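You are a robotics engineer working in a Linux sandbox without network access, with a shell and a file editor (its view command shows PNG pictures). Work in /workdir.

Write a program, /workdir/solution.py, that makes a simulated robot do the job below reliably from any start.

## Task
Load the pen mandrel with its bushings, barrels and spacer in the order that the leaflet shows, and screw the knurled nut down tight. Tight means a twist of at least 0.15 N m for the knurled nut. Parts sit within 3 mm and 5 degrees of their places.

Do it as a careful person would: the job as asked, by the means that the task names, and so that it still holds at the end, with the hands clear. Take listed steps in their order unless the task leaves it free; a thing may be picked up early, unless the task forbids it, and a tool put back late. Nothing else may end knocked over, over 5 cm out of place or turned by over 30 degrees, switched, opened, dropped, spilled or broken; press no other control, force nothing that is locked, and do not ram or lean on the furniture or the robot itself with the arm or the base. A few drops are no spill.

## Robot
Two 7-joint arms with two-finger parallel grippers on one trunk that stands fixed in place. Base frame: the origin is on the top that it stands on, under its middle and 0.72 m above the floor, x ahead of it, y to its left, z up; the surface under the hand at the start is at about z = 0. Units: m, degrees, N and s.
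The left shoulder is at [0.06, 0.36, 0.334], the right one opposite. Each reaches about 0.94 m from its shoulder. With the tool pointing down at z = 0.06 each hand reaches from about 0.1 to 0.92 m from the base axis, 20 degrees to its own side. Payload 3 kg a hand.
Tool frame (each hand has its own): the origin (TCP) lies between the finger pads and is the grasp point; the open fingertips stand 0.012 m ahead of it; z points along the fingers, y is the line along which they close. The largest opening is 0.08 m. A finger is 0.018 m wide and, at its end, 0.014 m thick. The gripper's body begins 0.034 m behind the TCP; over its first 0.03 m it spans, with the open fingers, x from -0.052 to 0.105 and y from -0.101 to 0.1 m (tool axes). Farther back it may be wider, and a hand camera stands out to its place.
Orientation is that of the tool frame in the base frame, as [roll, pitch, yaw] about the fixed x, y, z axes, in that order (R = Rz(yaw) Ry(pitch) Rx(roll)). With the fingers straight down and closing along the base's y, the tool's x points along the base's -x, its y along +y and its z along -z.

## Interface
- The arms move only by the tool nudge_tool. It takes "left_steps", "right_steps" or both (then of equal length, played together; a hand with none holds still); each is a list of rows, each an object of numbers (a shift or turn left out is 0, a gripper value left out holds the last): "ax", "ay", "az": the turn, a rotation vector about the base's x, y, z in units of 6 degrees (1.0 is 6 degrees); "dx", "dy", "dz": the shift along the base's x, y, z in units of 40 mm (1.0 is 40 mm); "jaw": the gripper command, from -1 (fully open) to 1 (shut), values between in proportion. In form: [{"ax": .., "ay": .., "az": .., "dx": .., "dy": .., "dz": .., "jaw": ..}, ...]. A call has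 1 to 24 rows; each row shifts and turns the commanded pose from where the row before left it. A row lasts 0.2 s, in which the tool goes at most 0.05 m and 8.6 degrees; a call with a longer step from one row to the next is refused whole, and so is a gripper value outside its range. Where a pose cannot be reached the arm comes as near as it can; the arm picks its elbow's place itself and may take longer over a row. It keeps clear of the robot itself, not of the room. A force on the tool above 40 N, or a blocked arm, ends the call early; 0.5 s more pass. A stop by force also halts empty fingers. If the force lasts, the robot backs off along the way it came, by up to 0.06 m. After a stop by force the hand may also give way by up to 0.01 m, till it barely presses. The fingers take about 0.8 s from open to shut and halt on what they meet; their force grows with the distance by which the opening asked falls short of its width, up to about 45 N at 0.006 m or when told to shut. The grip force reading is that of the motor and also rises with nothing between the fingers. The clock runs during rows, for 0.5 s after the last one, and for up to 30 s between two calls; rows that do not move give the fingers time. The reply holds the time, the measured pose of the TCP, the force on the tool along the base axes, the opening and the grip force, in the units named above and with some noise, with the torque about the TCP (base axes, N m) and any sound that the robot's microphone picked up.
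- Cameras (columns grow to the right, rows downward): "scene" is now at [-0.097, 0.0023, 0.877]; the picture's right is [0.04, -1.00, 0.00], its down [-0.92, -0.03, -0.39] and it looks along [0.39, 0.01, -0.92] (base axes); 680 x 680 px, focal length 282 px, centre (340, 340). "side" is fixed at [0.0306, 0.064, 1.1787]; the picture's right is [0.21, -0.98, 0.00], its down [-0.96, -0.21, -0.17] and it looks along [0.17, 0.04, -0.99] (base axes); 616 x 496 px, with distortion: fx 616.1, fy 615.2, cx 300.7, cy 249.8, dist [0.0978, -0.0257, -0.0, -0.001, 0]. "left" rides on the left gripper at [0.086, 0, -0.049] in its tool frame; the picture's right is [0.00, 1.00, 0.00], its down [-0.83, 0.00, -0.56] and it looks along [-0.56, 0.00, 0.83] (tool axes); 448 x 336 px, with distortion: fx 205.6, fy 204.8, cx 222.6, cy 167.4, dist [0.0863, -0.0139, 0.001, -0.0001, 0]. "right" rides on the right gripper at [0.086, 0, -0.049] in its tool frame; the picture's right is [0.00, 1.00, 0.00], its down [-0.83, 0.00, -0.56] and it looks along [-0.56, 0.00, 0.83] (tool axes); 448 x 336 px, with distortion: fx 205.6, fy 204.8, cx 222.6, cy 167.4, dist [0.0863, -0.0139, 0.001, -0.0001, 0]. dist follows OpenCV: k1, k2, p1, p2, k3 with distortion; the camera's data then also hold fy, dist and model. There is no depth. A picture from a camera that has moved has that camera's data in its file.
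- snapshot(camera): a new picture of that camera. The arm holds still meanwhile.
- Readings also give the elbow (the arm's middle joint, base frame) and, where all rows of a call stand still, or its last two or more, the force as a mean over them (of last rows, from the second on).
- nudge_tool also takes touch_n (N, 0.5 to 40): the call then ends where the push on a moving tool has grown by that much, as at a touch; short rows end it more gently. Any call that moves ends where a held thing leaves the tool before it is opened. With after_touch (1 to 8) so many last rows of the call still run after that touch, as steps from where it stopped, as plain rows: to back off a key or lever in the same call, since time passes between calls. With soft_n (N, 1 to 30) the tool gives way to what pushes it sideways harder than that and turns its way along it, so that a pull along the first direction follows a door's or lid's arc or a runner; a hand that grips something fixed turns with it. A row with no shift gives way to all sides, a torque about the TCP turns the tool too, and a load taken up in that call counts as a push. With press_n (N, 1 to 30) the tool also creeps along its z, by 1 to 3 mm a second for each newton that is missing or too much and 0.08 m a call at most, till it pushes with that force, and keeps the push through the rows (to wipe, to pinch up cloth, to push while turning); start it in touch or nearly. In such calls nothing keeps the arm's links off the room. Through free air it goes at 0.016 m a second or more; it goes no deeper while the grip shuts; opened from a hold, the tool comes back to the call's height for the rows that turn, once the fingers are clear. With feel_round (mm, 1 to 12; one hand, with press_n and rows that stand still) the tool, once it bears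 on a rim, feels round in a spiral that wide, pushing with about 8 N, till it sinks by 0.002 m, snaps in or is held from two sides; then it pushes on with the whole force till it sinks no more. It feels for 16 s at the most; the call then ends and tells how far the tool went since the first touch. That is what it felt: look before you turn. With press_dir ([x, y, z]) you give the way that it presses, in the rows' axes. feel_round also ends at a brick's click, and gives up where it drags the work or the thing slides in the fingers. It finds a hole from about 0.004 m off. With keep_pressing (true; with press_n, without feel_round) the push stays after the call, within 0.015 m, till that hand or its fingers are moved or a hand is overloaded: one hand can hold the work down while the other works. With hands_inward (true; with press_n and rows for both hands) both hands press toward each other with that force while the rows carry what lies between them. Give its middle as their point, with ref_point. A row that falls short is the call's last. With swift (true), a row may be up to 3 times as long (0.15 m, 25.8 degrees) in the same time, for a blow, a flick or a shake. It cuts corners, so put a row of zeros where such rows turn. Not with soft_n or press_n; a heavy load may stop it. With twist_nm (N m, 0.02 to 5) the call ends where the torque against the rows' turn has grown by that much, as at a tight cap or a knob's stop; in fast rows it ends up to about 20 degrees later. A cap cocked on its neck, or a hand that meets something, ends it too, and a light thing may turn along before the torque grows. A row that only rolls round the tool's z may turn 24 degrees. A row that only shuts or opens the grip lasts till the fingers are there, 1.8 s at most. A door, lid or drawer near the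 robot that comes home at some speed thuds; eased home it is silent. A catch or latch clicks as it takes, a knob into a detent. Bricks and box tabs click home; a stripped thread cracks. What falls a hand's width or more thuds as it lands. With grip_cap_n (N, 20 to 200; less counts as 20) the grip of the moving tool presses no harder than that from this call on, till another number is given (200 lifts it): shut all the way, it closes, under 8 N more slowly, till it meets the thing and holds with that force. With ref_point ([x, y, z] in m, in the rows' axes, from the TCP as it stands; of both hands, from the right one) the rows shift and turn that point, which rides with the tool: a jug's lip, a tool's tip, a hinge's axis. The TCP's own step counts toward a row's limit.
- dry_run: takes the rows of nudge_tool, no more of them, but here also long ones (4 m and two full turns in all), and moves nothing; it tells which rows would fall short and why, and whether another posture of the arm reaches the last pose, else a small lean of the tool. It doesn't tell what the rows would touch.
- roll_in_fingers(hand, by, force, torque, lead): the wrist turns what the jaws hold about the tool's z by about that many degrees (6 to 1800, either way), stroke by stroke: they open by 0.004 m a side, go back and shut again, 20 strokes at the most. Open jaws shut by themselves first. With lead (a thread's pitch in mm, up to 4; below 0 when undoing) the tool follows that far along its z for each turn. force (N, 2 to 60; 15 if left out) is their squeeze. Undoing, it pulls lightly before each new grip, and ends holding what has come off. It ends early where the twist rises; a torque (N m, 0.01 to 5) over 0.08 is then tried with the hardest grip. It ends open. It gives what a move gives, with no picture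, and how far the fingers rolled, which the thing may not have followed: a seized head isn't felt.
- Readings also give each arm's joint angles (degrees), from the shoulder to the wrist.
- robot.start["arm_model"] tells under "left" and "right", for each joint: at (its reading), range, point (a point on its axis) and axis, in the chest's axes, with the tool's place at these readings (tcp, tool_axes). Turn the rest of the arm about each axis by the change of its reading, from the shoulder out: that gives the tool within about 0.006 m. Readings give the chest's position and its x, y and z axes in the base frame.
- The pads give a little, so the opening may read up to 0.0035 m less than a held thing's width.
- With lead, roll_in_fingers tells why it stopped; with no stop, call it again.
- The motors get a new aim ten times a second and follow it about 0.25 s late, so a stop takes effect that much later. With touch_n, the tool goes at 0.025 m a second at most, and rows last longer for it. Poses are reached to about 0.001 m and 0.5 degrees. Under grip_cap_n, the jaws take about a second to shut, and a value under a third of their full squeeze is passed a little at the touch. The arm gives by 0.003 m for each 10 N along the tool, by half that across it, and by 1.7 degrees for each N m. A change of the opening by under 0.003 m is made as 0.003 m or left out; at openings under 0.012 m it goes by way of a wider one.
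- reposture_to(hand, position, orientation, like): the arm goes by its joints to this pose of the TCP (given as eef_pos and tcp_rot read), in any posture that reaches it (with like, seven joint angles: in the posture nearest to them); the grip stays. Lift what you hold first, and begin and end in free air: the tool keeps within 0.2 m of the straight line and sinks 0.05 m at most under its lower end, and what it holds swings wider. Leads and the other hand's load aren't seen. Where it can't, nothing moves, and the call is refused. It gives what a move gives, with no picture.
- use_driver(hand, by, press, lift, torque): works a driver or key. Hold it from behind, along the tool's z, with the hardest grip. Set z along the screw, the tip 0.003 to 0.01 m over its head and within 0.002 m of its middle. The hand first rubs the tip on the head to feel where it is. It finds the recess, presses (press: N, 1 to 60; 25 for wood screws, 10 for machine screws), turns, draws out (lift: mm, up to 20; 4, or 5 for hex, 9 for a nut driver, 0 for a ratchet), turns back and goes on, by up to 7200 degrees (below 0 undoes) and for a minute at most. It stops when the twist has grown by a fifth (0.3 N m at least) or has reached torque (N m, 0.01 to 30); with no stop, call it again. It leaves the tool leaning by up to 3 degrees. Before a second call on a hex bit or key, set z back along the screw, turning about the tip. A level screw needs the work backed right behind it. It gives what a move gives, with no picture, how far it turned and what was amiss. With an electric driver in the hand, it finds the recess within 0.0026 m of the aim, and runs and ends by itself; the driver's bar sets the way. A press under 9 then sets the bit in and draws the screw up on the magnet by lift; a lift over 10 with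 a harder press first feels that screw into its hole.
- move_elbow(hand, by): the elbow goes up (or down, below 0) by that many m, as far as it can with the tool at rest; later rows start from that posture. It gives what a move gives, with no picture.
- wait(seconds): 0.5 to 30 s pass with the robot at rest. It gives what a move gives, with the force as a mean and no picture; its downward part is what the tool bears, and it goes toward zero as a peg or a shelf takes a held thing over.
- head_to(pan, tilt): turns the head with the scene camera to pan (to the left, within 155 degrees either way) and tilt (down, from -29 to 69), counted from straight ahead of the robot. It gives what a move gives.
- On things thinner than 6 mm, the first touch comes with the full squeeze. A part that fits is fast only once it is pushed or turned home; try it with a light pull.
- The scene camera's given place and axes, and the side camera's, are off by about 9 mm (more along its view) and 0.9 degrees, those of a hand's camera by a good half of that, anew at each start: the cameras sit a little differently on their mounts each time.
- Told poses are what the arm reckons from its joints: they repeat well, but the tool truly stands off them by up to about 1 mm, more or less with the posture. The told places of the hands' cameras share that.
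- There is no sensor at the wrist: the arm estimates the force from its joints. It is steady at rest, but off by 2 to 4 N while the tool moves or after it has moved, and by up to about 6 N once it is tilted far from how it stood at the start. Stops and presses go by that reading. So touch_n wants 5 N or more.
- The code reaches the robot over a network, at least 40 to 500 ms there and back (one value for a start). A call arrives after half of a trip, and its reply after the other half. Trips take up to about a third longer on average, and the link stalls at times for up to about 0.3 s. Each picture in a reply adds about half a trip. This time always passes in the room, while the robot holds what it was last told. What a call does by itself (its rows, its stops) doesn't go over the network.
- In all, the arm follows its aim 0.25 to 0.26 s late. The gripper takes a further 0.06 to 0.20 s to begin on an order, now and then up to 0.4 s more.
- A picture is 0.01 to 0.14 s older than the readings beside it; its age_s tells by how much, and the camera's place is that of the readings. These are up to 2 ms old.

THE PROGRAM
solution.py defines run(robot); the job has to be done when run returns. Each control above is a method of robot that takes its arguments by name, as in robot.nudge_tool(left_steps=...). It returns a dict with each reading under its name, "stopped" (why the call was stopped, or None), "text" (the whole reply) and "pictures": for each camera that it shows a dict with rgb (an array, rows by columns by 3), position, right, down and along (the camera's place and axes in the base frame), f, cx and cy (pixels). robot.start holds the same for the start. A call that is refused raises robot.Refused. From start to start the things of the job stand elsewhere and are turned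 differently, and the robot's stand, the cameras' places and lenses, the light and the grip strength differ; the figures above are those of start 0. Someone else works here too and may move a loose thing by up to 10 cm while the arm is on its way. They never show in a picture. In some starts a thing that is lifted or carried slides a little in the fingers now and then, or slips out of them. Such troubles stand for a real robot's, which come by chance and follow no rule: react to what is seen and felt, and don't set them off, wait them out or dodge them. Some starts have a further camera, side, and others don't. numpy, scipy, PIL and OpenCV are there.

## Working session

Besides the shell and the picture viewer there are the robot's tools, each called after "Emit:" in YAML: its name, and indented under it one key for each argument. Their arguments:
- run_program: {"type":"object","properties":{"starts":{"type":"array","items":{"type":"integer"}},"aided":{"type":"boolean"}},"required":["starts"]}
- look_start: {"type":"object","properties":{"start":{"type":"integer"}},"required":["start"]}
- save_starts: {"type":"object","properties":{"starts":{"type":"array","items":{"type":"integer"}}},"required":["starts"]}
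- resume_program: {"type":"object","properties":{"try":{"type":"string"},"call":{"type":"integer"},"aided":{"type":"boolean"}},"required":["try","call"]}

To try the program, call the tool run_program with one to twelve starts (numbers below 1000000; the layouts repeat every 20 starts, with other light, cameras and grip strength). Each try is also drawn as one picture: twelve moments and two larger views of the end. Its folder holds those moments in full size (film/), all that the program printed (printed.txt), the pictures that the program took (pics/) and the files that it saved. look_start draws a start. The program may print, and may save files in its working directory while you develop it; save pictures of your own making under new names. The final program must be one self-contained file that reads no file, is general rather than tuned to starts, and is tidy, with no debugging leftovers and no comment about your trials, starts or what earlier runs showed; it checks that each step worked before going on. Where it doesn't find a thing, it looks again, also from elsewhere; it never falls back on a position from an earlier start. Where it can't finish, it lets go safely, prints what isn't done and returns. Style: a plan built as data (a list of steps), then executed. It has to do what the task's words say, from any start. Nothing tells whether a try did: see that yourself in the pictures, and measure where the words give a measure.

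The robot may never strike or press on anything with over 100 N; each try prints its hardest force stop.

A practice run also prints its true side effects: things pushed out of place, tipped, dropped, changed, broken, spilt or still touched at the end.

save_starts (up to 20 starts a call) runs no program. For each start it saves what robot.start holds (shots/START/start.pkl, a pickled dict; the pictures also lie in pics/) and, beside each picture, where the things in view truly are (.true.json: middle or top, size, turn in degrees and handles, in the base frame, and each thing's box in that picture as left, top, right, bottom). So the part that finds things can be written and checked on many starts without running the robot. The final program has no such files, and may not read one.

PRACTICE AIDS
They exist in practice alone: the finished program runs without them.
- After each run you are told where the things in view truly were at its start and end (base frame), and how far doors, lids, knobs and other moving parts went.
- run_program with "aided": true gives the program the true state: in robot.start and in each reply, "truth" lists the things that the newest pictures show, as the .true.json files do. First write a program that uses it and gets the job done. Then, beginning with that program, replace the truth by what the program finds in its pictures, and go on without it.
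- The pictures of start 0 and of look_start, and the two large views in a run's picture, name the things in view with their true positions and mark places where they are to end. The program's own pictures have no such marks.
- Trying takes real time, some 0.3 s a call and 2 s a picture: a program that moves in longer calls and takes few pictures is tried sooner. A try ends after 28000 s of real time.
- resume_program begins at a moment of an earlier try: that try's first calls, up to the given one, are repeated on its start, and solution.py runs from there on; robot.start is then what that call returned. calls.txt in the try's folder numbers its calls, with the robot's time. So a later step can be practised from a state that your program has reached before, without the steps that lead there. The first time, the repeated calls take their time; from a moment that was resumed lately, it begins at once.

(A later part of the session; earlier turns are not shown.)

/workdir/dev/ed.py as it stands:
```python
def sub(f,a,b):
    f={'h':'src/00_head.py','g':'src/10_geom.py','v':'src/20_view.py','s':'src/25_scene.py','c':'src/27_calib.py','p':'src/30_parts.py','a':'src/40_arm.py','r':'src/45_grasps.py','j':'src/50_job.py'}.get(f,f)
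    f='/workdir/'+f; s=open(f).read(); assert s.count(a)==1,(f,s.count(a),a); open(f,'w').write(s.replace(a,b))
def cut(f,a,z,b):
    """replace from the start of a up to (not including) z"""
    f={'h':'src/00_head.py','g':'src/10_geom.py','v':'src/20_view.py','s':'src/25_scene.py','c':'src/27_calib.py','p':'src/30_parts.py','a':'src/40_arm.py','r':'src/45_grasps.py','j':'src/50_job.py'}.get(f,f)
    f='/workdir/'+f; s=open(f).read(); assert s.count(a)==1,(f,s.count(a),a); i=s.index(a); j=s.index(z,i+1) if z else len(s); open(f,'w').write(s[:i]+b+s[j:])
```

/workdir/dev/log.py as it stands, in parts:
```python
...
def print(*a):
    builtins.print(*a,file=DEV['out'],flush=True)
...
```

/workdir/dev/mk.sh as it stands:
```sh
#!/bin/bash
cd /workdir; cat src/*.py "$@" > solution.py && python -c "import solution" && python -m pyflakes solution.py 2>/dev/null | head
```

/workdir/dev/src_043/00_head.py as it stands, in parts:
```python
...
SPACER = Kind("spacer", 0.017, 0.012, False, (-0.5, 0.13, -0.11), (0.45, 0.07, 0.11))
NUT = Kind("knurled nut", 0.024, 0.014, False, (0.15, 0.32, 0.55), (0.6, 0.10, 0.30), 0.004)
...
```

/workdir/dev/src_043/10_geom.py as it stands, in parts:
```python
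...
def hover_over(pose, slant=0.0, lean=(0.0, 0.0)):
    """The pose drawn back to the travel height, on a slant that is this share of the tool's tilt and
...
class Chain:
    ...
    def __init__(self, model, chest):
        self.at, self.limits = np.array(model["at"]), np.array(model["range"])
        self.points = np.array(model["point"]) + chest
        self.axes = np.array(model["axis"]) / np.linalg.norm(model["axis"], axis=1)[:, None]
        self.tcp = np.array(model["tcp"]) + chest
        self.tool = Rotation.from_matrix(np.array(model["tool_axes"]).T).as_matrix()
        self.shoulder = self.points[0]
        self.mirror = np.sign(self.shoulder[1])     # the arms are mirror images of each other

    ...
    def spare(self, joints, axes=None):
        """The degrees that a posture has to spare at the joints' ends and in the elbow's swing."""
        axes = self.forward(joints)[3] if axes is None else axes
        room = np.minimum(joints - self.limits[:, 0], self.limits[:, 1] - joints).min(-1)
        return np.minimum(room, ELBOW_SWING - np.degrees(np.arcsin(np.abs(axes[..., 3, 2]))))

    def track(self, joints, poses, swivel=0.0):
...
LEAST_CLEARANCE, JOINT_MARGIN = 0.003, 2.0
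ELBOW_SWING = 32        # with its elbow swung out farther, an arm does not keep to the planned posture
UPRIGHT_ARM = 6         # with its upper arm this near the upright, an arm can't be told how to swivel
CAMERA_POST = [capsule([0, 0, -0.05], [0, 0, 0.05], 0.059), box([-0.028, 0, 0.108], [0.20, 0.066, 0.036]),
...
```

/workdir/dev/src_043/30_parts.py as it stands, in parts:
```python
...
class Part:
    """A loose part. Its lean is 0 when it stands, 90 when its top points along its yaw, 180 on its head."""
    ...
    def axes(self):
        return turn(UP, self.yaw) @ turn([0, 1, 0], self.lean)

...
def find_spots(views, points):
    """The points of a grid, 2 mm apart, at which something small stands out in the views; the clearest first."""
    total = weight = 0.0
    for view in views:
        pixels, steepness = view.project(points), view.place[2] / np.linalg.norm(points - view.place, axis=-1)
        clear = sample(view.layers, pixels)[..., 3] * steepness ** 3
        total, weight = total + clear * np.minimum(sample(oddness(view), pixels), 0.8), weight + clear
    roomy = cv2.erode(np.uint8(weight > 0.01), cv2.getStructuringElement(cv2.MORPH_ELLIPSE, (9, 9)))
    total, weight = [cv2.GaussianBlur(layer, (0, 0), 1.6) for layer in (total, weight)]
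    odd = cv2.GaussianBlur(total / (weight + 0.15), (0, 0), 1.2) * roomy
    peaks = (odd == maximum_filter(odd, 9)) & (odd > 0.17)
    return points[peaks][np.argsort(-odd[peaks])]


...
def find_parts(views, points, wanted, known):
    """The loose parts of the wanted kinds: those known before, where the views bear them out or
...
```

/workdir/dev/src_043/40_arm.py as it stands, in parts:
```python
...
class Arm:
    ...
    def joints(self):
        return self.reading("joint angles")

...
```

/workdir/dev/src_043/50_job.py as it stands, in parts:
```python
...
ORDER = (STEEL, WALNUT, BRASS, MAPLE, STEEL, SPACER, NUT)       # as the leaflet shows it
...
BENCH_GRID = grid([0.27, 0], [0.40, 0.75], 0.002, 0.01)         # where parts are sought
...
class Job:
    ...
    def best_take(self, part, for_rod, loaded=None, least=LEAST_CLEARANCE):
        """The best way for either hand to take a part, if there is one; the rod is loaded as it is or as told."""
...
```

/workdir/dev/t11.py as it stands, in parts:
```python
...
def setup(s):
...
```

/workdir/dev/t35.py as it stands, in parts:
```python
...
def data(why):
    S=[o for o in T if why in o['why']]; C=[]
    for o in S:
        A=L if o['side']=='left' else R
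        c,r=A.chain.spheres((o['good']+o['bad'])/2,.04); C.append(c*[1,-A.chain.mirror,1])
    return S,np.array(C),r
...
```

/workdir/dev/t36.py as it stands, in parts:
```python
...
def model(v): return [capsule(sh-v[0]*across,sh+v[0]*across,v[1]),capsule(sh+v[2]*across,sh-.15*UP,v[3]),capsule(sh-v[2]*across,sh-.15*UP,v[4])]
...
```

```bash
cd /workdir && grep -v "plan " runs/044_start9/log.txt | cut -c1-330
```

```text
    1 nudg l park_both [380.1, 500.1, 380.3] [-179.7, 0.2, -156.1] F [2.4, -0.7, 0.6] Tz -0.07 w 0.0799 t 1.8 
    2 repo l park_both [380.1, 500.2, 380.0] [-179.8, 0.1, -156.1] F [1.7, -0.4, 0.3] Tz 0.03 w 0.0799 t 3.2 
    3 nudg r park_both [380.5, -499.9, 380.0] [-180.0, -0.1, 155.9] F [0.0, -1.0, 1.3] Tz 0.09 w 0.0799 t 7.6 
    4 repo r park_both [380.4, -499.7, 379.8] [-180.0, -0.1, 155.9] F [-0.6, -0.3, 1.0] Tz 0.06 w 0.0799 t 9.2 
    5 repo r park_both [380.2, -499.5, 379.7] [-180.0, -0.1, 155.9] F [0.1, 0.2, 1.2] Tz 0.12 w 0.0799 t 10.8 
    6 head r find_mandrel [380.3, -499.5, 379.9] [-180.0, -0.1, 155.9] F [0.0, 0.1, 1.2] Tz 0.11 w 0.0799 t 12.4 
SPOT (-0.026, 0.141) ('left', Reach(choice=np.int64(3627), pose=array([  -0.026 ,    0.141 ,    0.0154, -127.5   ,   15.    ]), hover=array([  -0.0452,    0.1639,    0.255 , -127.5   ,   15.    ]), posture=array([ 65.7118, -74.3071,  53.934 , 165.816 ,  40.1481,  92.5764, -49.8267]), clearance=np.float64(0.002285974216847765), m
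    8 nudg l go [-45.0, 164.0, 254.9] [-179.8, -15.0, 52.4] F [1.2, -1.3, 0.5] Tz -0.03 w 0.0799 t 48.7 
    9 repo l go [-45.3, 164.3, 255.3] [-179.8, -14.9, 52.5] F [-0.3, -0.3, 0.6] Tz -0.11 w 0.0799 t 50.3 
J hover [ 66. -74.  54. 166.  40.  93. -50.] [ 64. -76.  55. 166.  41.  94. -51.]
   10 nudg l [-45.2, 164.4, 255.2] [-179.8, -15.0, 52.5] F [0.0, -0.3, 0.7] Tz -0.11 w 0.0286 t 52.0 
   11 nudg l [-38.6, 156.5, 175.2] [-179.8, -15.0, 52.5] F [0.3, -0.7, 1.4] Tz -0.07 w 0.0286 t 53.8 
J 0.16 None [ 64. -67.  69. 171.  53.  79. -51.] [ 63. -69.  70. 171.  54.  82. -53.] [ 0.2  0.2 -0.2  0.1  0. ] gap 0.00975491809151053
   12 nudg l [-34.3, 150.9, 115.7] [-179.8, -15.0, 52.4] F [0.5, -0.4, 1.0] Tz -0.11 w 0.0286 t 55.5 
J 0.1 None [ 57. -58.  84. 171.  64.  68. -54.] [ 56. -62.  85. 171.  66.  71. -56.] [-0.3  0.3  0.3 -0.   0. ] gap 0.006452737880068012
   13 nudg l [-29.7, 145.9, 60.3] [-179.8, -15.0, 52.5] F [0.3, -0.2, 0.8] Tz -0.1 w 0.0286 t 57.1 
J 0.045 None [ 43. -53. 101. 168.  75.  58. -60.] [ 44. -58. 101. 168.  78.  63. -61.] [-0.1  0.6 -0.1  0.1  0. ] gap 0.004151347216252342
   14 nudg l [-26.3, 140.7, 15.5] [-179.8, -15.0, 52.4] F [0.7, -1.0, -0.7] Tz -0.06 w 0.0286 t 58.8 
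J 0 None [ 31. -54. 115. 164.  85.  54. -65.] [ 34. -59. 114. 164.  87.  59. -66.] [-0.3 -0.3  0.1 -0.   0. ] gap 0.002181413657032498
   15 nudg l [-45.4, 164.1, 255.0] [-179.9, -14.9, 52.5] F [0.3, -0.7, -1.4] Tz -0.12 w 0.0286 t 61.4 
up None [ 65. -75.  54. 166.  41.  93. -50.]
   16 nudg l rise [-45.5, 164.0, 255.1] [-179.8, -15.0, 52.5] F [0.3, -0.7, -1.4] Tz -0.13 w 0.0286 t 63.0 
   17 repo l withdraw [-45.2, 163.7, 254.9] [-179.8, -15.0, 52.5] F [0.0, -1.0, 0.7] Tz 0.0 w 0.0286 t 64.6 
   18 nudg l withdraw [379.7, 500.6, 379.8] [-179.7, 0.2, -156.1] F [0.8, -1.9, -0.5] Tz -0.04 w 0.0286 t 70.1 
   19 nudg l withdraw [379.9, 500.1, 379.9] [-180.0, -0.2, -156.2] F [0.5, -1.4, -0.6] Tz -0.04 w 0.0286 t 71.5 
parked [-23. -38.  -0. 147.  -0.  71.   0.]
SPOT (-0.055, 0.17) ('left', Reach(choice=np.int64(3857), pose=array([  -0.055 ,    0.17  ,    0.0154, -112.5   ,   15.    ]), hover=array([  -0.055,    0.17 ,    0.255, -112.5  ,   15.   ]), posture=array([ 63.124 , -76.658 ,  54.6721, 165.0928,  43.6858,  97.4602, -37.4677]), clearance=np.float64(0.007933751175287752), merit=n
   20 nudg l go [-35.0, 154.5, 260.1] [-180.0, -14.3, 73.5] F [1.6, -1.4, 0.3] Tz 0.02 w 0.0286 t 102.6 
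   21 nudg l go [-55.0, 170.6, 255.0] [179.8, -15.0, 67.4] F [2.1, -1.5, 0.6] Tz -0.15 w 0.0286 t 104.0 
   22 repo l go [-55.7, 170.5, 254.5] [179.9, -15.1, 67.5] F [2.1, -0.5, 1.0] Tz 0.04 w 0.0286 t 105.4 
J hover [ 63. -77.  55. 165.  44.  97. -37.] [ 64. -76.  54. 165.  43.  97. -36.]
   23 nudg l [-55.7, 170.5, 254.6] [179.9, -15.1, 67.5] F [2.1, -0.5, 0.8] Tz 0.06 w 0.0286 t 106.6 
   24 nudg l [-54.4, 169.8, 175.9] [179.8, -15.1, 67.5] F [0.1, -1.2, 1.3] Tz 0.02 w 0.0286 t 108.2 
J 0.16 None [ 64. -72.  70. 171.  58.  87. -38.] [ 65. -70.  69. 171.  57.  86. -37.] [ 0.6 -0.2  0.5 -0.1  0.1] gap 0.01442979075131872
   25 nudg l [-55.2, 170.4, 115.6] [179.8, -15.0, 67.5] F [0.3, -0.4, 0.5] Tz 0.1 w 0.0286 t 109.9 
J 0.1 None [ 60. -65.  84. 172.  70.  78. -40.] [ 61. -64.  84. 172.  69.  76. -39.] [-0.2  0.4  0.2 -0.1  0. ] gap 0.018782265887804246
   26 nudg l [-55.0, 170.0, 59.9] [179.9, -15.1, 67.4] F [0.4, -0.5, 1.1] Tz -0.12 w 0.0286 t 111.5 
J 0.045 None [ 52. -61. 100. 169.  82.  71. -44.] [ 52. -59. 100. 169.  81.  69. -43.] [ 0.   0.  -0.5 -0.1  0.1] gap 0.02245057370378247
   27 nudg l [-55.0, 170.0, 15.0] [179.9, -15.0, 67.5] F [0.5, -1.2, 1.3] Tz -0.03 w 0.0286 t 113.1 
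J 0 None [ 44. -62. 112. 166.  91.  67. -47.] [ 43. -60. 113. 166.  91.  65. -47.] [ 0.   0.  -0.4 -0.   0. ] gap 0.02698300126573782
   28 nudg l [-54.7, 170.4, 254.7] [179.9, -15.0, 67.5] F [0.3, -1.6, -0.7] Tz -0.07 w 0.0286 t 115.5 
up None [ 65. -75.  54. 166.  42.  96. -36.]
   29 nudg l rise [-54.7, 170.3, 254.8] [179.8, -15.0, 67.5] F [0.4, -1.7, -0.8] Tz -0.06 w 0.0286 t 117.0 
   30 repo l withdraw [-54.5, 170.2, 255.1] [-180.0, -15.1, 67.5] F [0.2, -0.5, -0.2] Tz -0.09 w 0.0286 t 118.6 
   31 nudg l withdraw [380.0, 462.4, 374.7] [179.8, -1.0, -162.1] F [1.4, -1.6, -0.3] Tz -0.05 w 0.0286 t 124.2 
   32 nudg l withdraw [379.8, 500.4, 379.5] [-179.9, 0.0, -156.2] F [0.6, -2.7, 0.1] Tz -0.05 w 0.0286 t 125.5 
   33 nudg l withdraw [379.9, 500.1, 379.5] [180.0, 0.0, -155.8] F [0.7, -2.4, 0.3] Tz -0.06 w 0.0286 t 126.9 
parked [-23. -38.  -1. 147.  -1.  71.   1.]
SPOT (-0.05, -0.13) ('right', Reach(choice=np.int64(7416), pose=array([ -0.0483,  -0.133 ,   0.0149, 120.    ,  10.    ]), hover=array([ -0.0588,  -0.1629,   0.255 , 120.    ,  10.    ]), posture=array([ 66.5164, -78.1749,  53.8059, 166.987 ,  45.5463,  93.3372, -42.9527]), clearance=np.float64(0.005761269987864075), merit=np.fl
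   34 nudg r go [-58.8, -163.1, 254.9] [179.9, -10.0, -59.8] F [1.0, 0.5, 2.0] Tz 0.08 w 0.0799 t 149.1 
   35 repo r go [-59.0, -163.1, 254.9] [179.9, -9.9, -59.8] F [0.4, 0.8, 2.6] Tz 0.15 w 0.0799 t 150.7 
J hover [ 67. -78.  54. 167.  46.  93. -43.] [ 66. -79.  54. 167.  46.  94. -44.]
   36 nudg r [-58.9, -163.0, 254.9] [179.9, -9.9, -59.9] F [0.4, 0.7, 2.6] Tz 0.15 w 0.0289 t 152.5 
   37 nudg r [-54.9, -153.3, 174.5] [179.9, -10.0, -59.9] F [-0.3, -0.2, 0.8] Tz 0.13 w 0.0289 t 154.3 
J 0.16 None [ 65. -71.  70. 172.  60.  81. -45.] [ 65. -72.  70. 172.  61.  82. -46.] [ 0.3 -0.4 -0.4  0.1  0. ] gap 0.019890077499798604
   38 nudg r [-52.7, -145.8, 115.3] [179.9, -10.0, -59.9] F [-0.5, 0.0, 0.4] Tz 0.03 w 0.0289 t 155.9 
J 0.1 None [ 58. -63.  85. 171.  72.  71. -49.] [ 58. -66.  85. 171.  73.  73. -50.] [-0.1 -0.3  0.4  0.1  0. ] gap 0.014723464118625788
   39 nudg r [-50.0, -138.5, 59.7] [179.9, -9.9, -59.9] F [-0.4, 0.0, 1.8] Tz 0.03 w 0.0289 t 157.5 
J 0.045 None [ 47. -59. 101. 168.  84.  63. -55.] [ 47. -62. 101. 168.  85.  66. -55.] [ 0.2  0.1 -0.2  0.1 -0.1] gap 0.011017065509475128
   40 nudg r [-48.1, -133.3, 15.1] [179.9, -10.0, -59.9] F [0.6, -0.6, 0.5] Tz 0.03 w 0.0289 t 159.1 
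J 0 None [ 37. -61. 113. 164.  93.  60. -59.] [ 38. -64. 113. 164.  95.  64. -59.] [ 0.2 -0.3  0.2  0.1  0. ] gap 0.005990753311753423
   41 nudg r [-58.4, -163.1, 254.5] [-179.9, -10.0, -60.0] F [0.2, 0.2, -0.3] Tz 0.08 w 0.0289 t 161.7 
up None [ 66. -78.  54. 167.  46.  93. -43.]
   42 nudg r rise [-58.5, -163.0, 254.6] [-179.9, -10.0, -60.0] F [0.3, 0.2, -0.3] Tz 0.08 w 0.0289 t 163.2 
   43 repo r withdraw [-58.2, -162.8, 255.0] [-180.0, -10.0, -60.1] F [0.4, 0.9, 1.6] Tz 0.13 w 0.0289 t 164.8 
   44 nudg r withdraw [379.9, -499.9, 379.8] [-179.8, -0.3, 155.8] F [1.0, -0.5, 0.6] Tz 0.05 w 0.0289 t 170.4 
   45 nudg r withdraw [379.7, -500.0, 379.8] [-179.9, 0.2, 155.9] F [0.9, -0.3, -0.3] Tz 0.05 w 0.0289 t 171.7 
parked [-25. -38.   1. 147.   1.  71.  -0.]
SPOT (-0.03, -0.18) ('right', Reach(choice=np.int64(7312), pose=array([ -0.03  ,  -0.18  ,   0.0159, 112.5   ,  20.    ]), hover=array([ -0.0461,  -0.1889,   0.255 , 112.5   ,  20.    ]), posture=array([ 61.8168, -78.8003,  55.5075, 165.0237,  41.4389, 103.0858, -39.5507]), clearance=np.float64(0.008390827006920724), merit=np.fl
   46 nudg r go [-28.9, -174.0, 260.4] [-179.8, -19.0, -73.6] F [0.0, 1.8, -1.0] Tz 0.03 w 0.0289 t 195.8 
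   47 nudg r go [-45.9, -188.8, 254.5] [179.8, -20.0, -67.2] F [1.7, 2.8, 0.7] Tz -0.15 w 0.0289 t 197.1 
   48 repo r go [-46.5, -189.4, 255.2] [179.8, -19.9, -67.3] F [0.5, 0.9, 1.0] Tz 0.07 w 0.0289 t 198.7 
J hover [ 62. -79.  56. 165.  41. 103. -40.] [ 61. -80.  56. 165.  42. 104. -41.]
   49 nudg r [-46.4, -189.4, 255.2] [179.8, -20.0, -67.3] F [0.5, 0.9, 1.0] Tz 0.08 w 0.0289 t 199.9 
   50 nudg r [-40.9, -186.3, 176.1] [179.8, -20.0, -67.3] F [0.4, 2.0, 0.8] Tz 0.08 w 0.0289 t 201.5 
J 0.16 None [ 62. -74.  70. 171.  55.  93. -40.] [ 62. -74.  70. 171.  55.  93. -40.] [-0.1 -0.4  0.2  0.1  0. ] gap 0.011535703439676838
   51 nudg r [-36.4, -183.8, 116.2] [179.8, -20.0, -67.3] F [0.3, 0.2, 1.0] Tz 0.16 w 0.0289 t 203.1 
J 0.1 None [ 58. -68.  85. 172.  67.  83. -42.] [ 58. -68.  85. 172.  68.  84. -43.] [ 0.3 -0.1  0.3  0.1  0. ] gap 0.010825187821250644
   52 nudg r [-32.9, -182.1, 60.7] [179.8, -20.0, -67.3] F [-0.3, 2.1, 0.8] Tz 0.11 w 0.0289 t 204.7 
J 0.045 None [ 50. -64. 100. 170.  79.  76. -46.] [ 50. -64. 100. 170.  79.  76. -46.] [ 0.1 -0.4 -0.2  0.1  0. ] gap 0.01171085729348676
   53 nudg r [-30.1, -180.6, 15.8] [179.8, -20.0, -67.3] F [1.9, 0.5, 1.0] Tz 0.06 w 0.0289 t 206.3 
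J 0 None [ 41. -64. 113. 167.  88.  72. -50.] [ 41. -65. 113. 167.  89.  73. -50.] [-0.1 -0.6 -0.1  0.1  0. ] gap 0.012902536083588483
   54 nudg r [-45.6, -188.9, 255.3] [-179.9, -19.9, -67.4] F [-1.0, 0.5, 0.6] Tz 0.03 w 0.0289 t 208.8 
up None [ 62. -78.  55. 165.  41. 102. -39.]
   55 nudg r rise [-45.7, -189.0, 255.4] [-179.9, -20.0, -67.4] F [-0.9, 0.5, 0.6] Tz 0.03 w 0.0289 t 210.3 
   56 repo r withdraw [-45.5, -188.8, 254.8] [-179.9, -20.1, -67.4] F [-0.5, 1.1, 0.9] Tz 0.16 w 0.0289 t 211.8 
   57 nudg r withdraw [379.9, -461.9, 374.4] [-180.0, -0.4, 161.8] F [2.4, 0.2, -0.1] Tz 0.14 w 0.0289 t 217.4 
   58 nudg r withdraw [379.6, -500.0, 379.7] [179.9, 0.0, 156.1] F [0.0, 1.0, 0.7] Tz 0.06 w 0.0289 t 218.8 
   59 nudg r withdraw [379.6, -499.9, 379.7] [179.9, 0.1, 156.1] F [-0.1, 1.0, 0.7] Tz 0.06 w 0.0289 t 220.2 
parked [-26. -38.   2. 147.   1.  71.  -1.]
real s 219
```

```bash
cd /workdir && python - <<'EOF'
import sys; sys.path.insert(0,'dev')
from ed import *
sub('g','''        return np.minimum(room, ELBOW_SWING - np.degrees(np.arcsin(np.abs(axes[..., 3, 2]))))
''','''        swing = np.degrees(np.arcsin(np.abs(axes[..., 3, 2])))
        return np.minimum(room, np.interp(joints[..., 3], ELBOW_BENDS, ELBOW_SWINGS) - swing)
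''')
sub('g','''ELBOW_SWING = 32        # with its elbow swung out farther, an arm does not keep to the planned posture
UPRIGHT_ARM = 6         # with''','''ELBOW_BENDS = (150, 162)    # an elbow that is bent so far ...
ELBOW_SWINGS = (32, 70)     # ... may swing out so far, and the arm still keeps to the planned posture
UPRIGHT_ARM = 6             # with''')
sub('p','''    total = weight = 0.0
''','''    total = weight = np.zeros(points.shape[:2])
''')
EOF
grep -n "ELBOW_\|UPRIGHT_ARM =" src/*.py
export OMP_NUM_THREADS=1 OPENBLAS_NUM_THREADS=1
python - <<'EOF'
import sys; sys.path.insert(0,'/workdir/dev')
from mc import *
p=Part(SPACER,np.array([.1,.1,.006]))
print(find_parts([],BENCH_GRID,(SPACER,NUT),[p]), find_parts([],BENCH_GRID,(SPACER,NUT),[]))
EOF
cat > dev/map3.py <<'EOF'
import sys; sys.path.insert(0,'/workdir/dev')
import data
from mc import *
var=sys.argv[2]
if 'm' in var: data.JOINT_MARGIN=.5
if 'h' in var:
    def hovers_over(pose):
        return ([hover_over(pose, slant) for slant in (0.5, 0, 1)] + [hover_over(pose, 0.5, lean) for lean in ((0.2, 0), (0, 0.2), (0, -0.2))])
job=setup(10)
for a in job.arms: a.aim=a.position,a.axes
job.loaded=list(ORDER[:5]); half=int(sys.argv[1])
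for y in np.arange(0.09,.22,.025)[half::2]:
    out=[]
    for x in np.arange(.02,-.085,-.02):
        p=Part(SPACER,np.array([x,y,.006])); job.parts=[p]
        t=job.best_take(p,False,least=-.001)
        out.append('%s%4.0f'%(t.arm.side[0],t.reach.clearance*1e3) if t else '  -- ')
    print('%.3f'%y,' '.join(out),flush=True)
EOF
for v in n; do (python dev/map3.py 0 $v > /tmp/m0.txt &  python dev/map3.py 1 $v > /tmp/m1.txt; wait); echo "$v:    .02   .0    -.02  -.04  -.06  -.08"; sort /tmp/m0.txt /tmp/m1.txt; done
```

```text
src/10_geom.py:128:        return np.minimum(room, np.interp(joints[..., 3], ELBOW_BENDS, ELBOW_SWINGS) - swing)
src/10_geom.py:196:ELBOW_BENDS = (150, 162)    # an elbow that is bent so far ...
src/10_geom.py:197:ELBOW_SWINGS = (32, 70)     # ... may swing out so far, and the arm still keeps to the planned posture
src/10_geom.py:198:UPRIGHT_ARM = 6             # with its upper arm this near the upright, an arm can't be told how to swivel
[Part(kind=Kind(name='spacer', width=0.017, height=0.012, square=False, colour=(-0.5, 0.13, -0.11), colour_spread=(0.45, 0.07, 0.11), hub=0.0), centre=array([0.1  , 0.1  , 0.006]), yaw=0.0, lean=0.0, score=0.0)] []
n:    .02   .0    -.02  -.04  -.06  -.08
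0.090 r   6 r   1   --    --    --    -- 
0.115 r  10 l  -1   --  l  -1 l   3 l   3
0.140 r   4 r   2   --  l   2 l  14 l   4
0.165 l   2   --  l   5 l  11 l   9   -- 
0.190 r  10 r   9 r   3 l   4   --    -- 
0.215 r   4 r   3 r   2 l   1   --    -- 
```

```bash
cd /workdir && export OMP_NUM_THREADS=1 OPENBLAS_NUM_THREADS=1; for v in m; do (python dev/map3.py 0 $v > /tmp/m0.txt &  python dev/map3.py 1 $v > /tmp/m1.txt; wait); echo "$v:    .02   .0    -.02  -.04  -.06  -.08"; sort /tmp/m0.txt /tmp/m1.txt; done
```

```text
m:    .02   .0    -.02  -.04  -.06  -.08
0.090 r   6 r   1   --    --  l   3   -- 
0.115 r  10 l   2 l   2 l   8 l   8 l   3
0.140 l   7 l   4 l   3 l  10 l  14 l   4
0.165 l   6 l   8 l   5 l  15 l  13 l   6
0.190 r  10 r   9 l   7 l   7 l   6 l  10
0.215 r   4 l   3 l   4 l   5 l  12 l   7
```

```bash
cd /workdir && python - <<'EOF'
import sys; sys.path.insert(0,'dev')
from ed import *
sub('g','''        self.at, self.limits = np.array(model["at"]), np.array(model["range"])
''','''        self.at, self.limits = np.array(model["at"]), np.array(model["range"], float)
        self.limits[3, 1] += 0.75 * JOINT_MARGIN    # the elbow needs less of a margin when it is folded
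''')
EOF
sed -i -e '/global ELBOW_SWING/d' -e '/ELBOW_SWING = 70/d' -e 's/for xy in .*/for xy in ((-.02, .14), (0, .165), (0, -.14), (-.02, -.115), (-.06, -.215), (-.08, .19)):/' dev/x_swing.py; dev/mk.sh dev/log.py dev/x_swing.py; sed -n 1,12p dev/x_swing.py
```

```text
def _run(robot):
    job = Job(robot); job.park_both(); job.find_mandrel(); job.loaded = list(ORDER[:5])
    n = int(round(job.foot[0] * 100)), int(round(job.foot[1] * 100))
    for xy in ((-.02, .14), (0, .165), (0, -.14), (-.02, -.115), (-.06, -.215), (-.08, .19)):
        p = Part(SPACER, np.array([*xy, .006])); job.parts = [p]
        t = job.best_take(p, False) or job.best_take(p, False, least=-.001)
        print('SPOT', xy, t and (t.arm.side, t.reach))
        if not t: continue
        arm, r = t.arm, t.reach
        try:
```

Emit:
run_program:
  starts: [9]
  aided: true

```text
start 9: the program ran to its end; ended at 332 s after 85 calls; force stops 0; side effects: none; picture: runs/045_start9/film.png
truly, at the start (base frame, m): steel bushing middle [0.206, 0.038, 0.007], turned -40.0 degrees; long walnut barrel middle [0.365, 0.328, 0.027], turned 91.0 degrees; brass bushing middle [0.325, 0.151, 0.006], turned -19.0 degrees; short maple barrel middle [0.331, 0.27, 0.021], turned 58.0 degrees; steel bushing middle [0.192, 0.162, 0.007], turned 37.0 degrees; mandrel spacer middle [0.257, 0.302, 0.006], turned 121.0 degrees; knurled nut middle [0.416, 0.072, 0.007], turned -100.0 degrees; cedar turning square middle [0.655, 0.01, 0.62], turned -88.0 degrees; ash turning square middle [0.655, -0.07, 0.62], turned -85.0 degrees; oak turning square middle [0.655, 0.1, 0.62], turned -91.0 degrees; cherry turning square middle [0.655, 0.18, 0.62], turned -94.0 degrees; pen mandrel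 leaflet middle [0.568, 0.199, 0.133], turned -95.0 degrees
truly, at the end (base frame, m): steel bushing middle [0.206, 0.038, 0.007], turned -40.0 degrees; long walnut barrel middle [0.365, 0.328, 0.027], turned 91.0 degrees; brass bushing middle [0.325, 0.151, 0.006], turned -19.0 degrees; short maple barrel middle [0.331, 0.27, 0.021], turned 58.0 degrees; steel bushing middle [0.192, 0.162, 0.007], turned 37.0 degrees; mandrel spacer middle [0.257, 0.302, 0.006], turned 121.0 degrees; knurled nut middle [0.416, 0.072, 0.007], turned -100.0 degrees
parked [-23. -38.  -0. 147.  -0.  71.   1.]
```

```bash
cd /workdir && grep -E "^(SPOT|J|TROUBLE|up|parked|   POSTURE)|stopped|short" runs/045_start9/log.txt | cut -c1-260
```

```text
SPOT (-0.02, 0.14) ('left', Reach(choice=np.int64(3852), pose=array([  -0.02  ,    0.14  ,    0.0149, -112.5   ,   10.    ]), hover=array([  -0.02 ,    0.14 ,    0.255, -112.5  ,   10.   ]), posture=array([ 59.027 , -73.1111,  51.6585, 167.0753,  42.5486,  88.
J hover [ 59. -73.  52. 167.  43.  89. -43.] [ 61. -71.  50. 168.  41.  87. -41.]
J 0.16 None [ 60. -66.  66. 173.  56.  76. -43.] [ 62. -63.  64. 173.  54.  73. -42.] [-0.1  0.1 -0.4 -0.   0. ] gap 0.005497714542918274
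J 0.1 None [ 54. -56.  81. 173.  69.  64. -47.] [ 54. -54.  80. 173.  67.  62. -46.] [-0.5  0.   0.   0.  -0.1] gap 0.0036711943457480925
J 0.045 None [ 41. -50. 100. 170.  81.  55. -52.] [ 40. -47. 100. 171.  80.  52. -52.] [ 0.3  0.3 -0.4  0.  -0.1] gap 0.003635843125541653
J 0 None [ 29. -51. 115. 166.  92.  51. -58.] [ 28. -49. 116. 166.  91.  48. -58.] [ 0.  -0.3  0.1  0.  -0.1] gap 0.003890878805490071
up None [ 60. -72.  51. 167.  42.  88. -42.]
parked [-23. -38.  -0. 147.  -0.  71.   1.]
SPOT (0, 0.165) ('left', Reach(choice=np.int64(133), pose=array([   0.    ,    0.165 ,    0.0164, -240.    ,  -30.    ]), hover=array([   0.032 ,    0.1574,    0.255 , -240.    ,  -30.    ]), posture=array([  63.327 ,  -44.2984,   22.8764,  165.0843,   23.6379
J hover [  63.  -44.   23.  165.   24.   88. -171.] [  65.  -44.   21.  165.   23.   87. -170.]
J 0.16 None [  65.  -33.   29.  171.   29.   71. -172.] [  68.  -33.   25.  171.   28.   70. -171.] [ 0.3  0.   0.5 -0.  -0.1] gap 0.006666424794478924
J 0.1 None [  64.  -19.   33.  173.   33.   55. -173.] [  68.  -18.   29.  173.   31.   54. -172.] [ 0.6  0.2  0.  -0.  -0.1] gap 0.009533627764879302
J 0.045 None [  62.   -1.   36.  172.   32.   38. -172.] [  67.   -1.   31.  172.   32.   38. -172.] [-0.5  0.4  0.4 -0.1 -0.1] gap 0.010365597127744729
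J 0 None [  62.   15.   33.  170.   24.   24. -168.] [  67.   14.   29.  170.   27.   24. -171.] [-0.7  0.1 -0.5 -0.1 -0.1] gap 0.0038418360511133162
up None [  64.  -44.   22.  165.   23.   88. -171.]
parked [-23. -38.  -0. 147.  -0.  71.   1.]
SPOT (0, -0.14) ('right', Reach(choice=np.int64(6841), pose=array([-0.0005, -0.1435,  0.0149, 82.5   , 10.    ]), hover=array([ 0.0023, -0.1226,  0.255 , 82.5   , 10.    ]), posture=array([ 47.6946, -72.34  ,  52.6496, 165.475 ,  46.0791,  90.6529, -22.9066]),
J hover [ 48. -72.  53. 165.  46.  91. -23.] [ 46. -75.  54. 165.  48.  93. -24.]
J 0.16 None [ 50. -67.  67. 172.  60.  80. -24.] [ 48. -70.  68. 172.  62.  83. -25.] [ 0.4 -0.8  0.4 -0.1 -0.1] gap 0.01269694894487585
J 0.1 None [ 46. -60.  81. 173.  73.  70. -27.] [ 45. -64.  83. 173.  75.  74. -28.] [-0.6  0.2  0.4 -0.1 -0.1] gap 0.007934724104236755
J 0.045 None [ 36. -54.  99. 171.  86.  61. -32.] [ 37. -59.  99. 172.  88.  66. -32.] [-0.5 -0.3 -0.1 -0.1 -0.1] gap 0.0072296586456937
J 0 None [ 26. -54. 113. 168.  97.  58. -37.] [ 29. -60. 113. 168.  99.  64. -37.] [-0.2 -0.  -0.3 -0.1 -0.1] gap 0.007399471404246828
up None [ 47. -74.  53. 165.  47.  92. -24.]
parked [-22. -38.  -2. 147.  -1.  71.   1.]
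SPOT (-0.02, -0.115) ('right', Reach(choice=np.int64(7065), pose=array([-0.0191, -0.1219,  0.0142, 97.5   ,  5.    ]), hover=array([-0.0191, -0.1219,  0.255 , 97.5   ,  5.    ]), posture=array([ 57.427 , -72.635 ,  51.3237, 167.6617,  46.5253,  84.875 , -30.01
J hover [ 57. -73.  51. 168.  47.  85. -30.] [ 60. -70.  50. 168.  45.  83. -28.]
J 0.16 None [ 58. -65.  66. 173.  61.  72. -32.] [ 60. -62.  64. 173.  58.  69. -30.] [-0.4 -0.2  0.6 -0.1  0.1] gap 0.009749993525130458
J 0.1 None [ 51. -55.  82. 173.  74.  60. -36.] [ 52. -53.  81. 173.  72.  58. -35.] [-0.1 -0.3  0.1 -0.1  0.1] gap 0.005935899033627116
J 0.045 None [ 38. -49. 101. 170.  87.  51. -43.] [ 37. -46. 100. 170.  86.  49. -43.] [-0.3 -0.9 -0.3 -0.1  0.1] gap 0.004355415069223635
J 0 None [ 26. -51. 116. 165.  98.  49. -50.] [ 25. -49. 116. 165.  97.  47. -50.] [ 0.1 -0.1 -0.1 -0.1  0.1] gap 0.002968994505936455
up None [ 59. -72.  50. 168.  46.  84. -29.]
parked [-25. -38.   1. 147.   0.  71.   0.]
SPOT (-0.06, -0.215) ('right', Reach(choice=np.int64(10022), pose=array([ -0.06  ,  -0.215 ,   0.0164, 292.5   , -30.    ]), hover=array([ -0.06 ,  -0.215,   0.255, 292.5  , -30.   ]), posture=array([ 100.497 ,  -45.7517,   23.8832,  165.6118,   17.1165,   89.
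J hover [ 100.  -46.   24.  166.   17.   89. -185.] [ 102.  -46.   22.  166.   16.   89. -184.]
J 0.16 None [ 100.  -34.   29.  172.   21.   72. -185.] [ 102.  -34.   26.  172.   19.   71. -184.] [ 0.3 -0.4  0.1 -0.1  0.2] gap 0.01618259667409782
J 0.1 None [  97.  -19.   33.  173.   21.   55. -183.] [ 100.  -19.   29.  174.   19.   55. -182.] [-0.2 -0.2  0.2 -0.1 -0.1] gap 0.02268645205459601
J 0.045 None [  92.   -2.   35.  173.   13.   39. -178.] [  96.   -2.   31.  173.   13.   39. -178.] [-0.5 -0.1  0.2 -0.1 -0.1] gap 0.030194188727337375
J 0 None [  91.   14.   28.  170.   -5.   27. -166.] [  95.   13.   25.  170.   -2.   27. -168.] [ 0.1  0.   0.  -0.1 -0. ] gap 0.007557676596784631
up None [ 100.  -46.   24.  166.   17.   89. -185.]
parked [-24. -38.   0. 147.   0.  71.  -0.]
SPOT (-0.08, 0.19) ('left', Reach(choice=np.int64(112), pose=array([  -0.08  ,    0.19  ,    0.0159, -260.    ,  -20.    ]), hover=array([  -0.0727,    0.1963,    0.255 , -260.    ,  -20.    ]), posture=array([  70.3292,  -69.5538,   46.35  ,  167.35  ,   43.6
J hover [  70.  -70.   46.  167.   44.   99. -180.] [  74.  -67.   44.  168.   42.   96. -178.]
J 0.16 None [  70.  -62.   61.  173.   56.   85. -183.] [  73.  -58.   57.  173.   54.   82. -180.] [-0.4 -0.2 -0.2 -0.1 -0.1] gap 0.012411183119097786
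J 0.1 None [  64.  -51.   76.  173.   68.   73. -187.] [  65.  -48.   74.  174.   66.   70. -186.] [-0.2  0.3  0.  -0.2 -0. ] gap 0.013210432627718045
J 0.045 None [  49.  -43.   95.  170.   78.   62. -193.] [  48.  -38.   94.  170.   76.   58. -192.] [-0.1 -0.3 -0.4 -0.2 -0.1] gap 0.014138564679661007
J 0 None [  34.  -43.  113.  166.   88.   58. -199.] [  32.  -40.  114.  166.   86.   55. -199.] [ 0.3  0.2 -0.3 -0.2 -0.1] gap 0.01726048143005309
up None [  72.  -68.   45.  168.   43.   97. -179.]
parked [-23. -38.  -0. 147.  -0.  71.   1.]
```

```bash
cd /workdir && dev/mk.sh dev/log.py; cat dev/sum.py
```

```text
import sys,re
"""sum.py run [from to] : compact listing"""
name=sys.argv[1]; lo,hi=(int(sys.argv[2]),int(sys.argv[3])) if len(sys.argv)>3 else (0,10**9); full=len(sys.argv)>4
n=0
import os
for l in open([f for f in (f'/workdir/runs/{name}/log.txt',f'/workdir/runs/{name}/printed.txt') if os.path.exists(f)][0]):
    l=l.rstrip(); m=re.match(r' +(\d+) (\w+) (\w) (\w+)',l)
    if m: n=int(m.group(1))
    if not lo<=n<=hi or not l.strip(' \t.'): continue
    if not full and (l.startswith('STEP') or 'outline' in l and float(l.split()[1])>.2 or 'held thing left' in l and not m): continue
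    l=re.sub(r' F \[[^]]*\] Tz \S+','',l) if not os.environ.get('F') else l
    l=l.replace('the force on the tool changed by as much as was asked','TOUCH').replace('the held thing left the tool','SLIP').replace('did not get where it was sent','...'); l=re.sub(r'stopped in row (\d+) \(\w+ hand\):',r'row \1',l)
    l=re.sub(r' ?\|? ?stops so far: \d+(, the hardest at \d+ N)?','',l).replace('; the commanded pose is now the measured one','')
    if m:
        tail=re.sub(r'.* t [\d.]+','',l).strip()
        if full or (tail and tail!='heard: thud' and not ('TOUCH' in tail and re.search('load|start_nut|put_down',l))): print(l[:200])
    elif 'HELD' in l:
        if full or max(abs(float(x)) for x in re.findall(r'-?[\d.]+',l.split('mm')[1]))>1.5: print(n,l.strip())
    elif 'PARTS' in l:
        if full or 'OFF' in l: print(n,l.strip()[:200])
    elif 'twists' in l and not full: pass
    elif l.strip().startswith('plan'):
        if (full and 'free_spots' not in l) or not re.search('calibrate|scan|withdraw|free_spots|is_on_rod|best_take|reach_for|choose_spot',l): print(n,l.strip()[5:].replace("'",''))
    elif not l.startswith("CHECKP"): print(n,l[:200])
```

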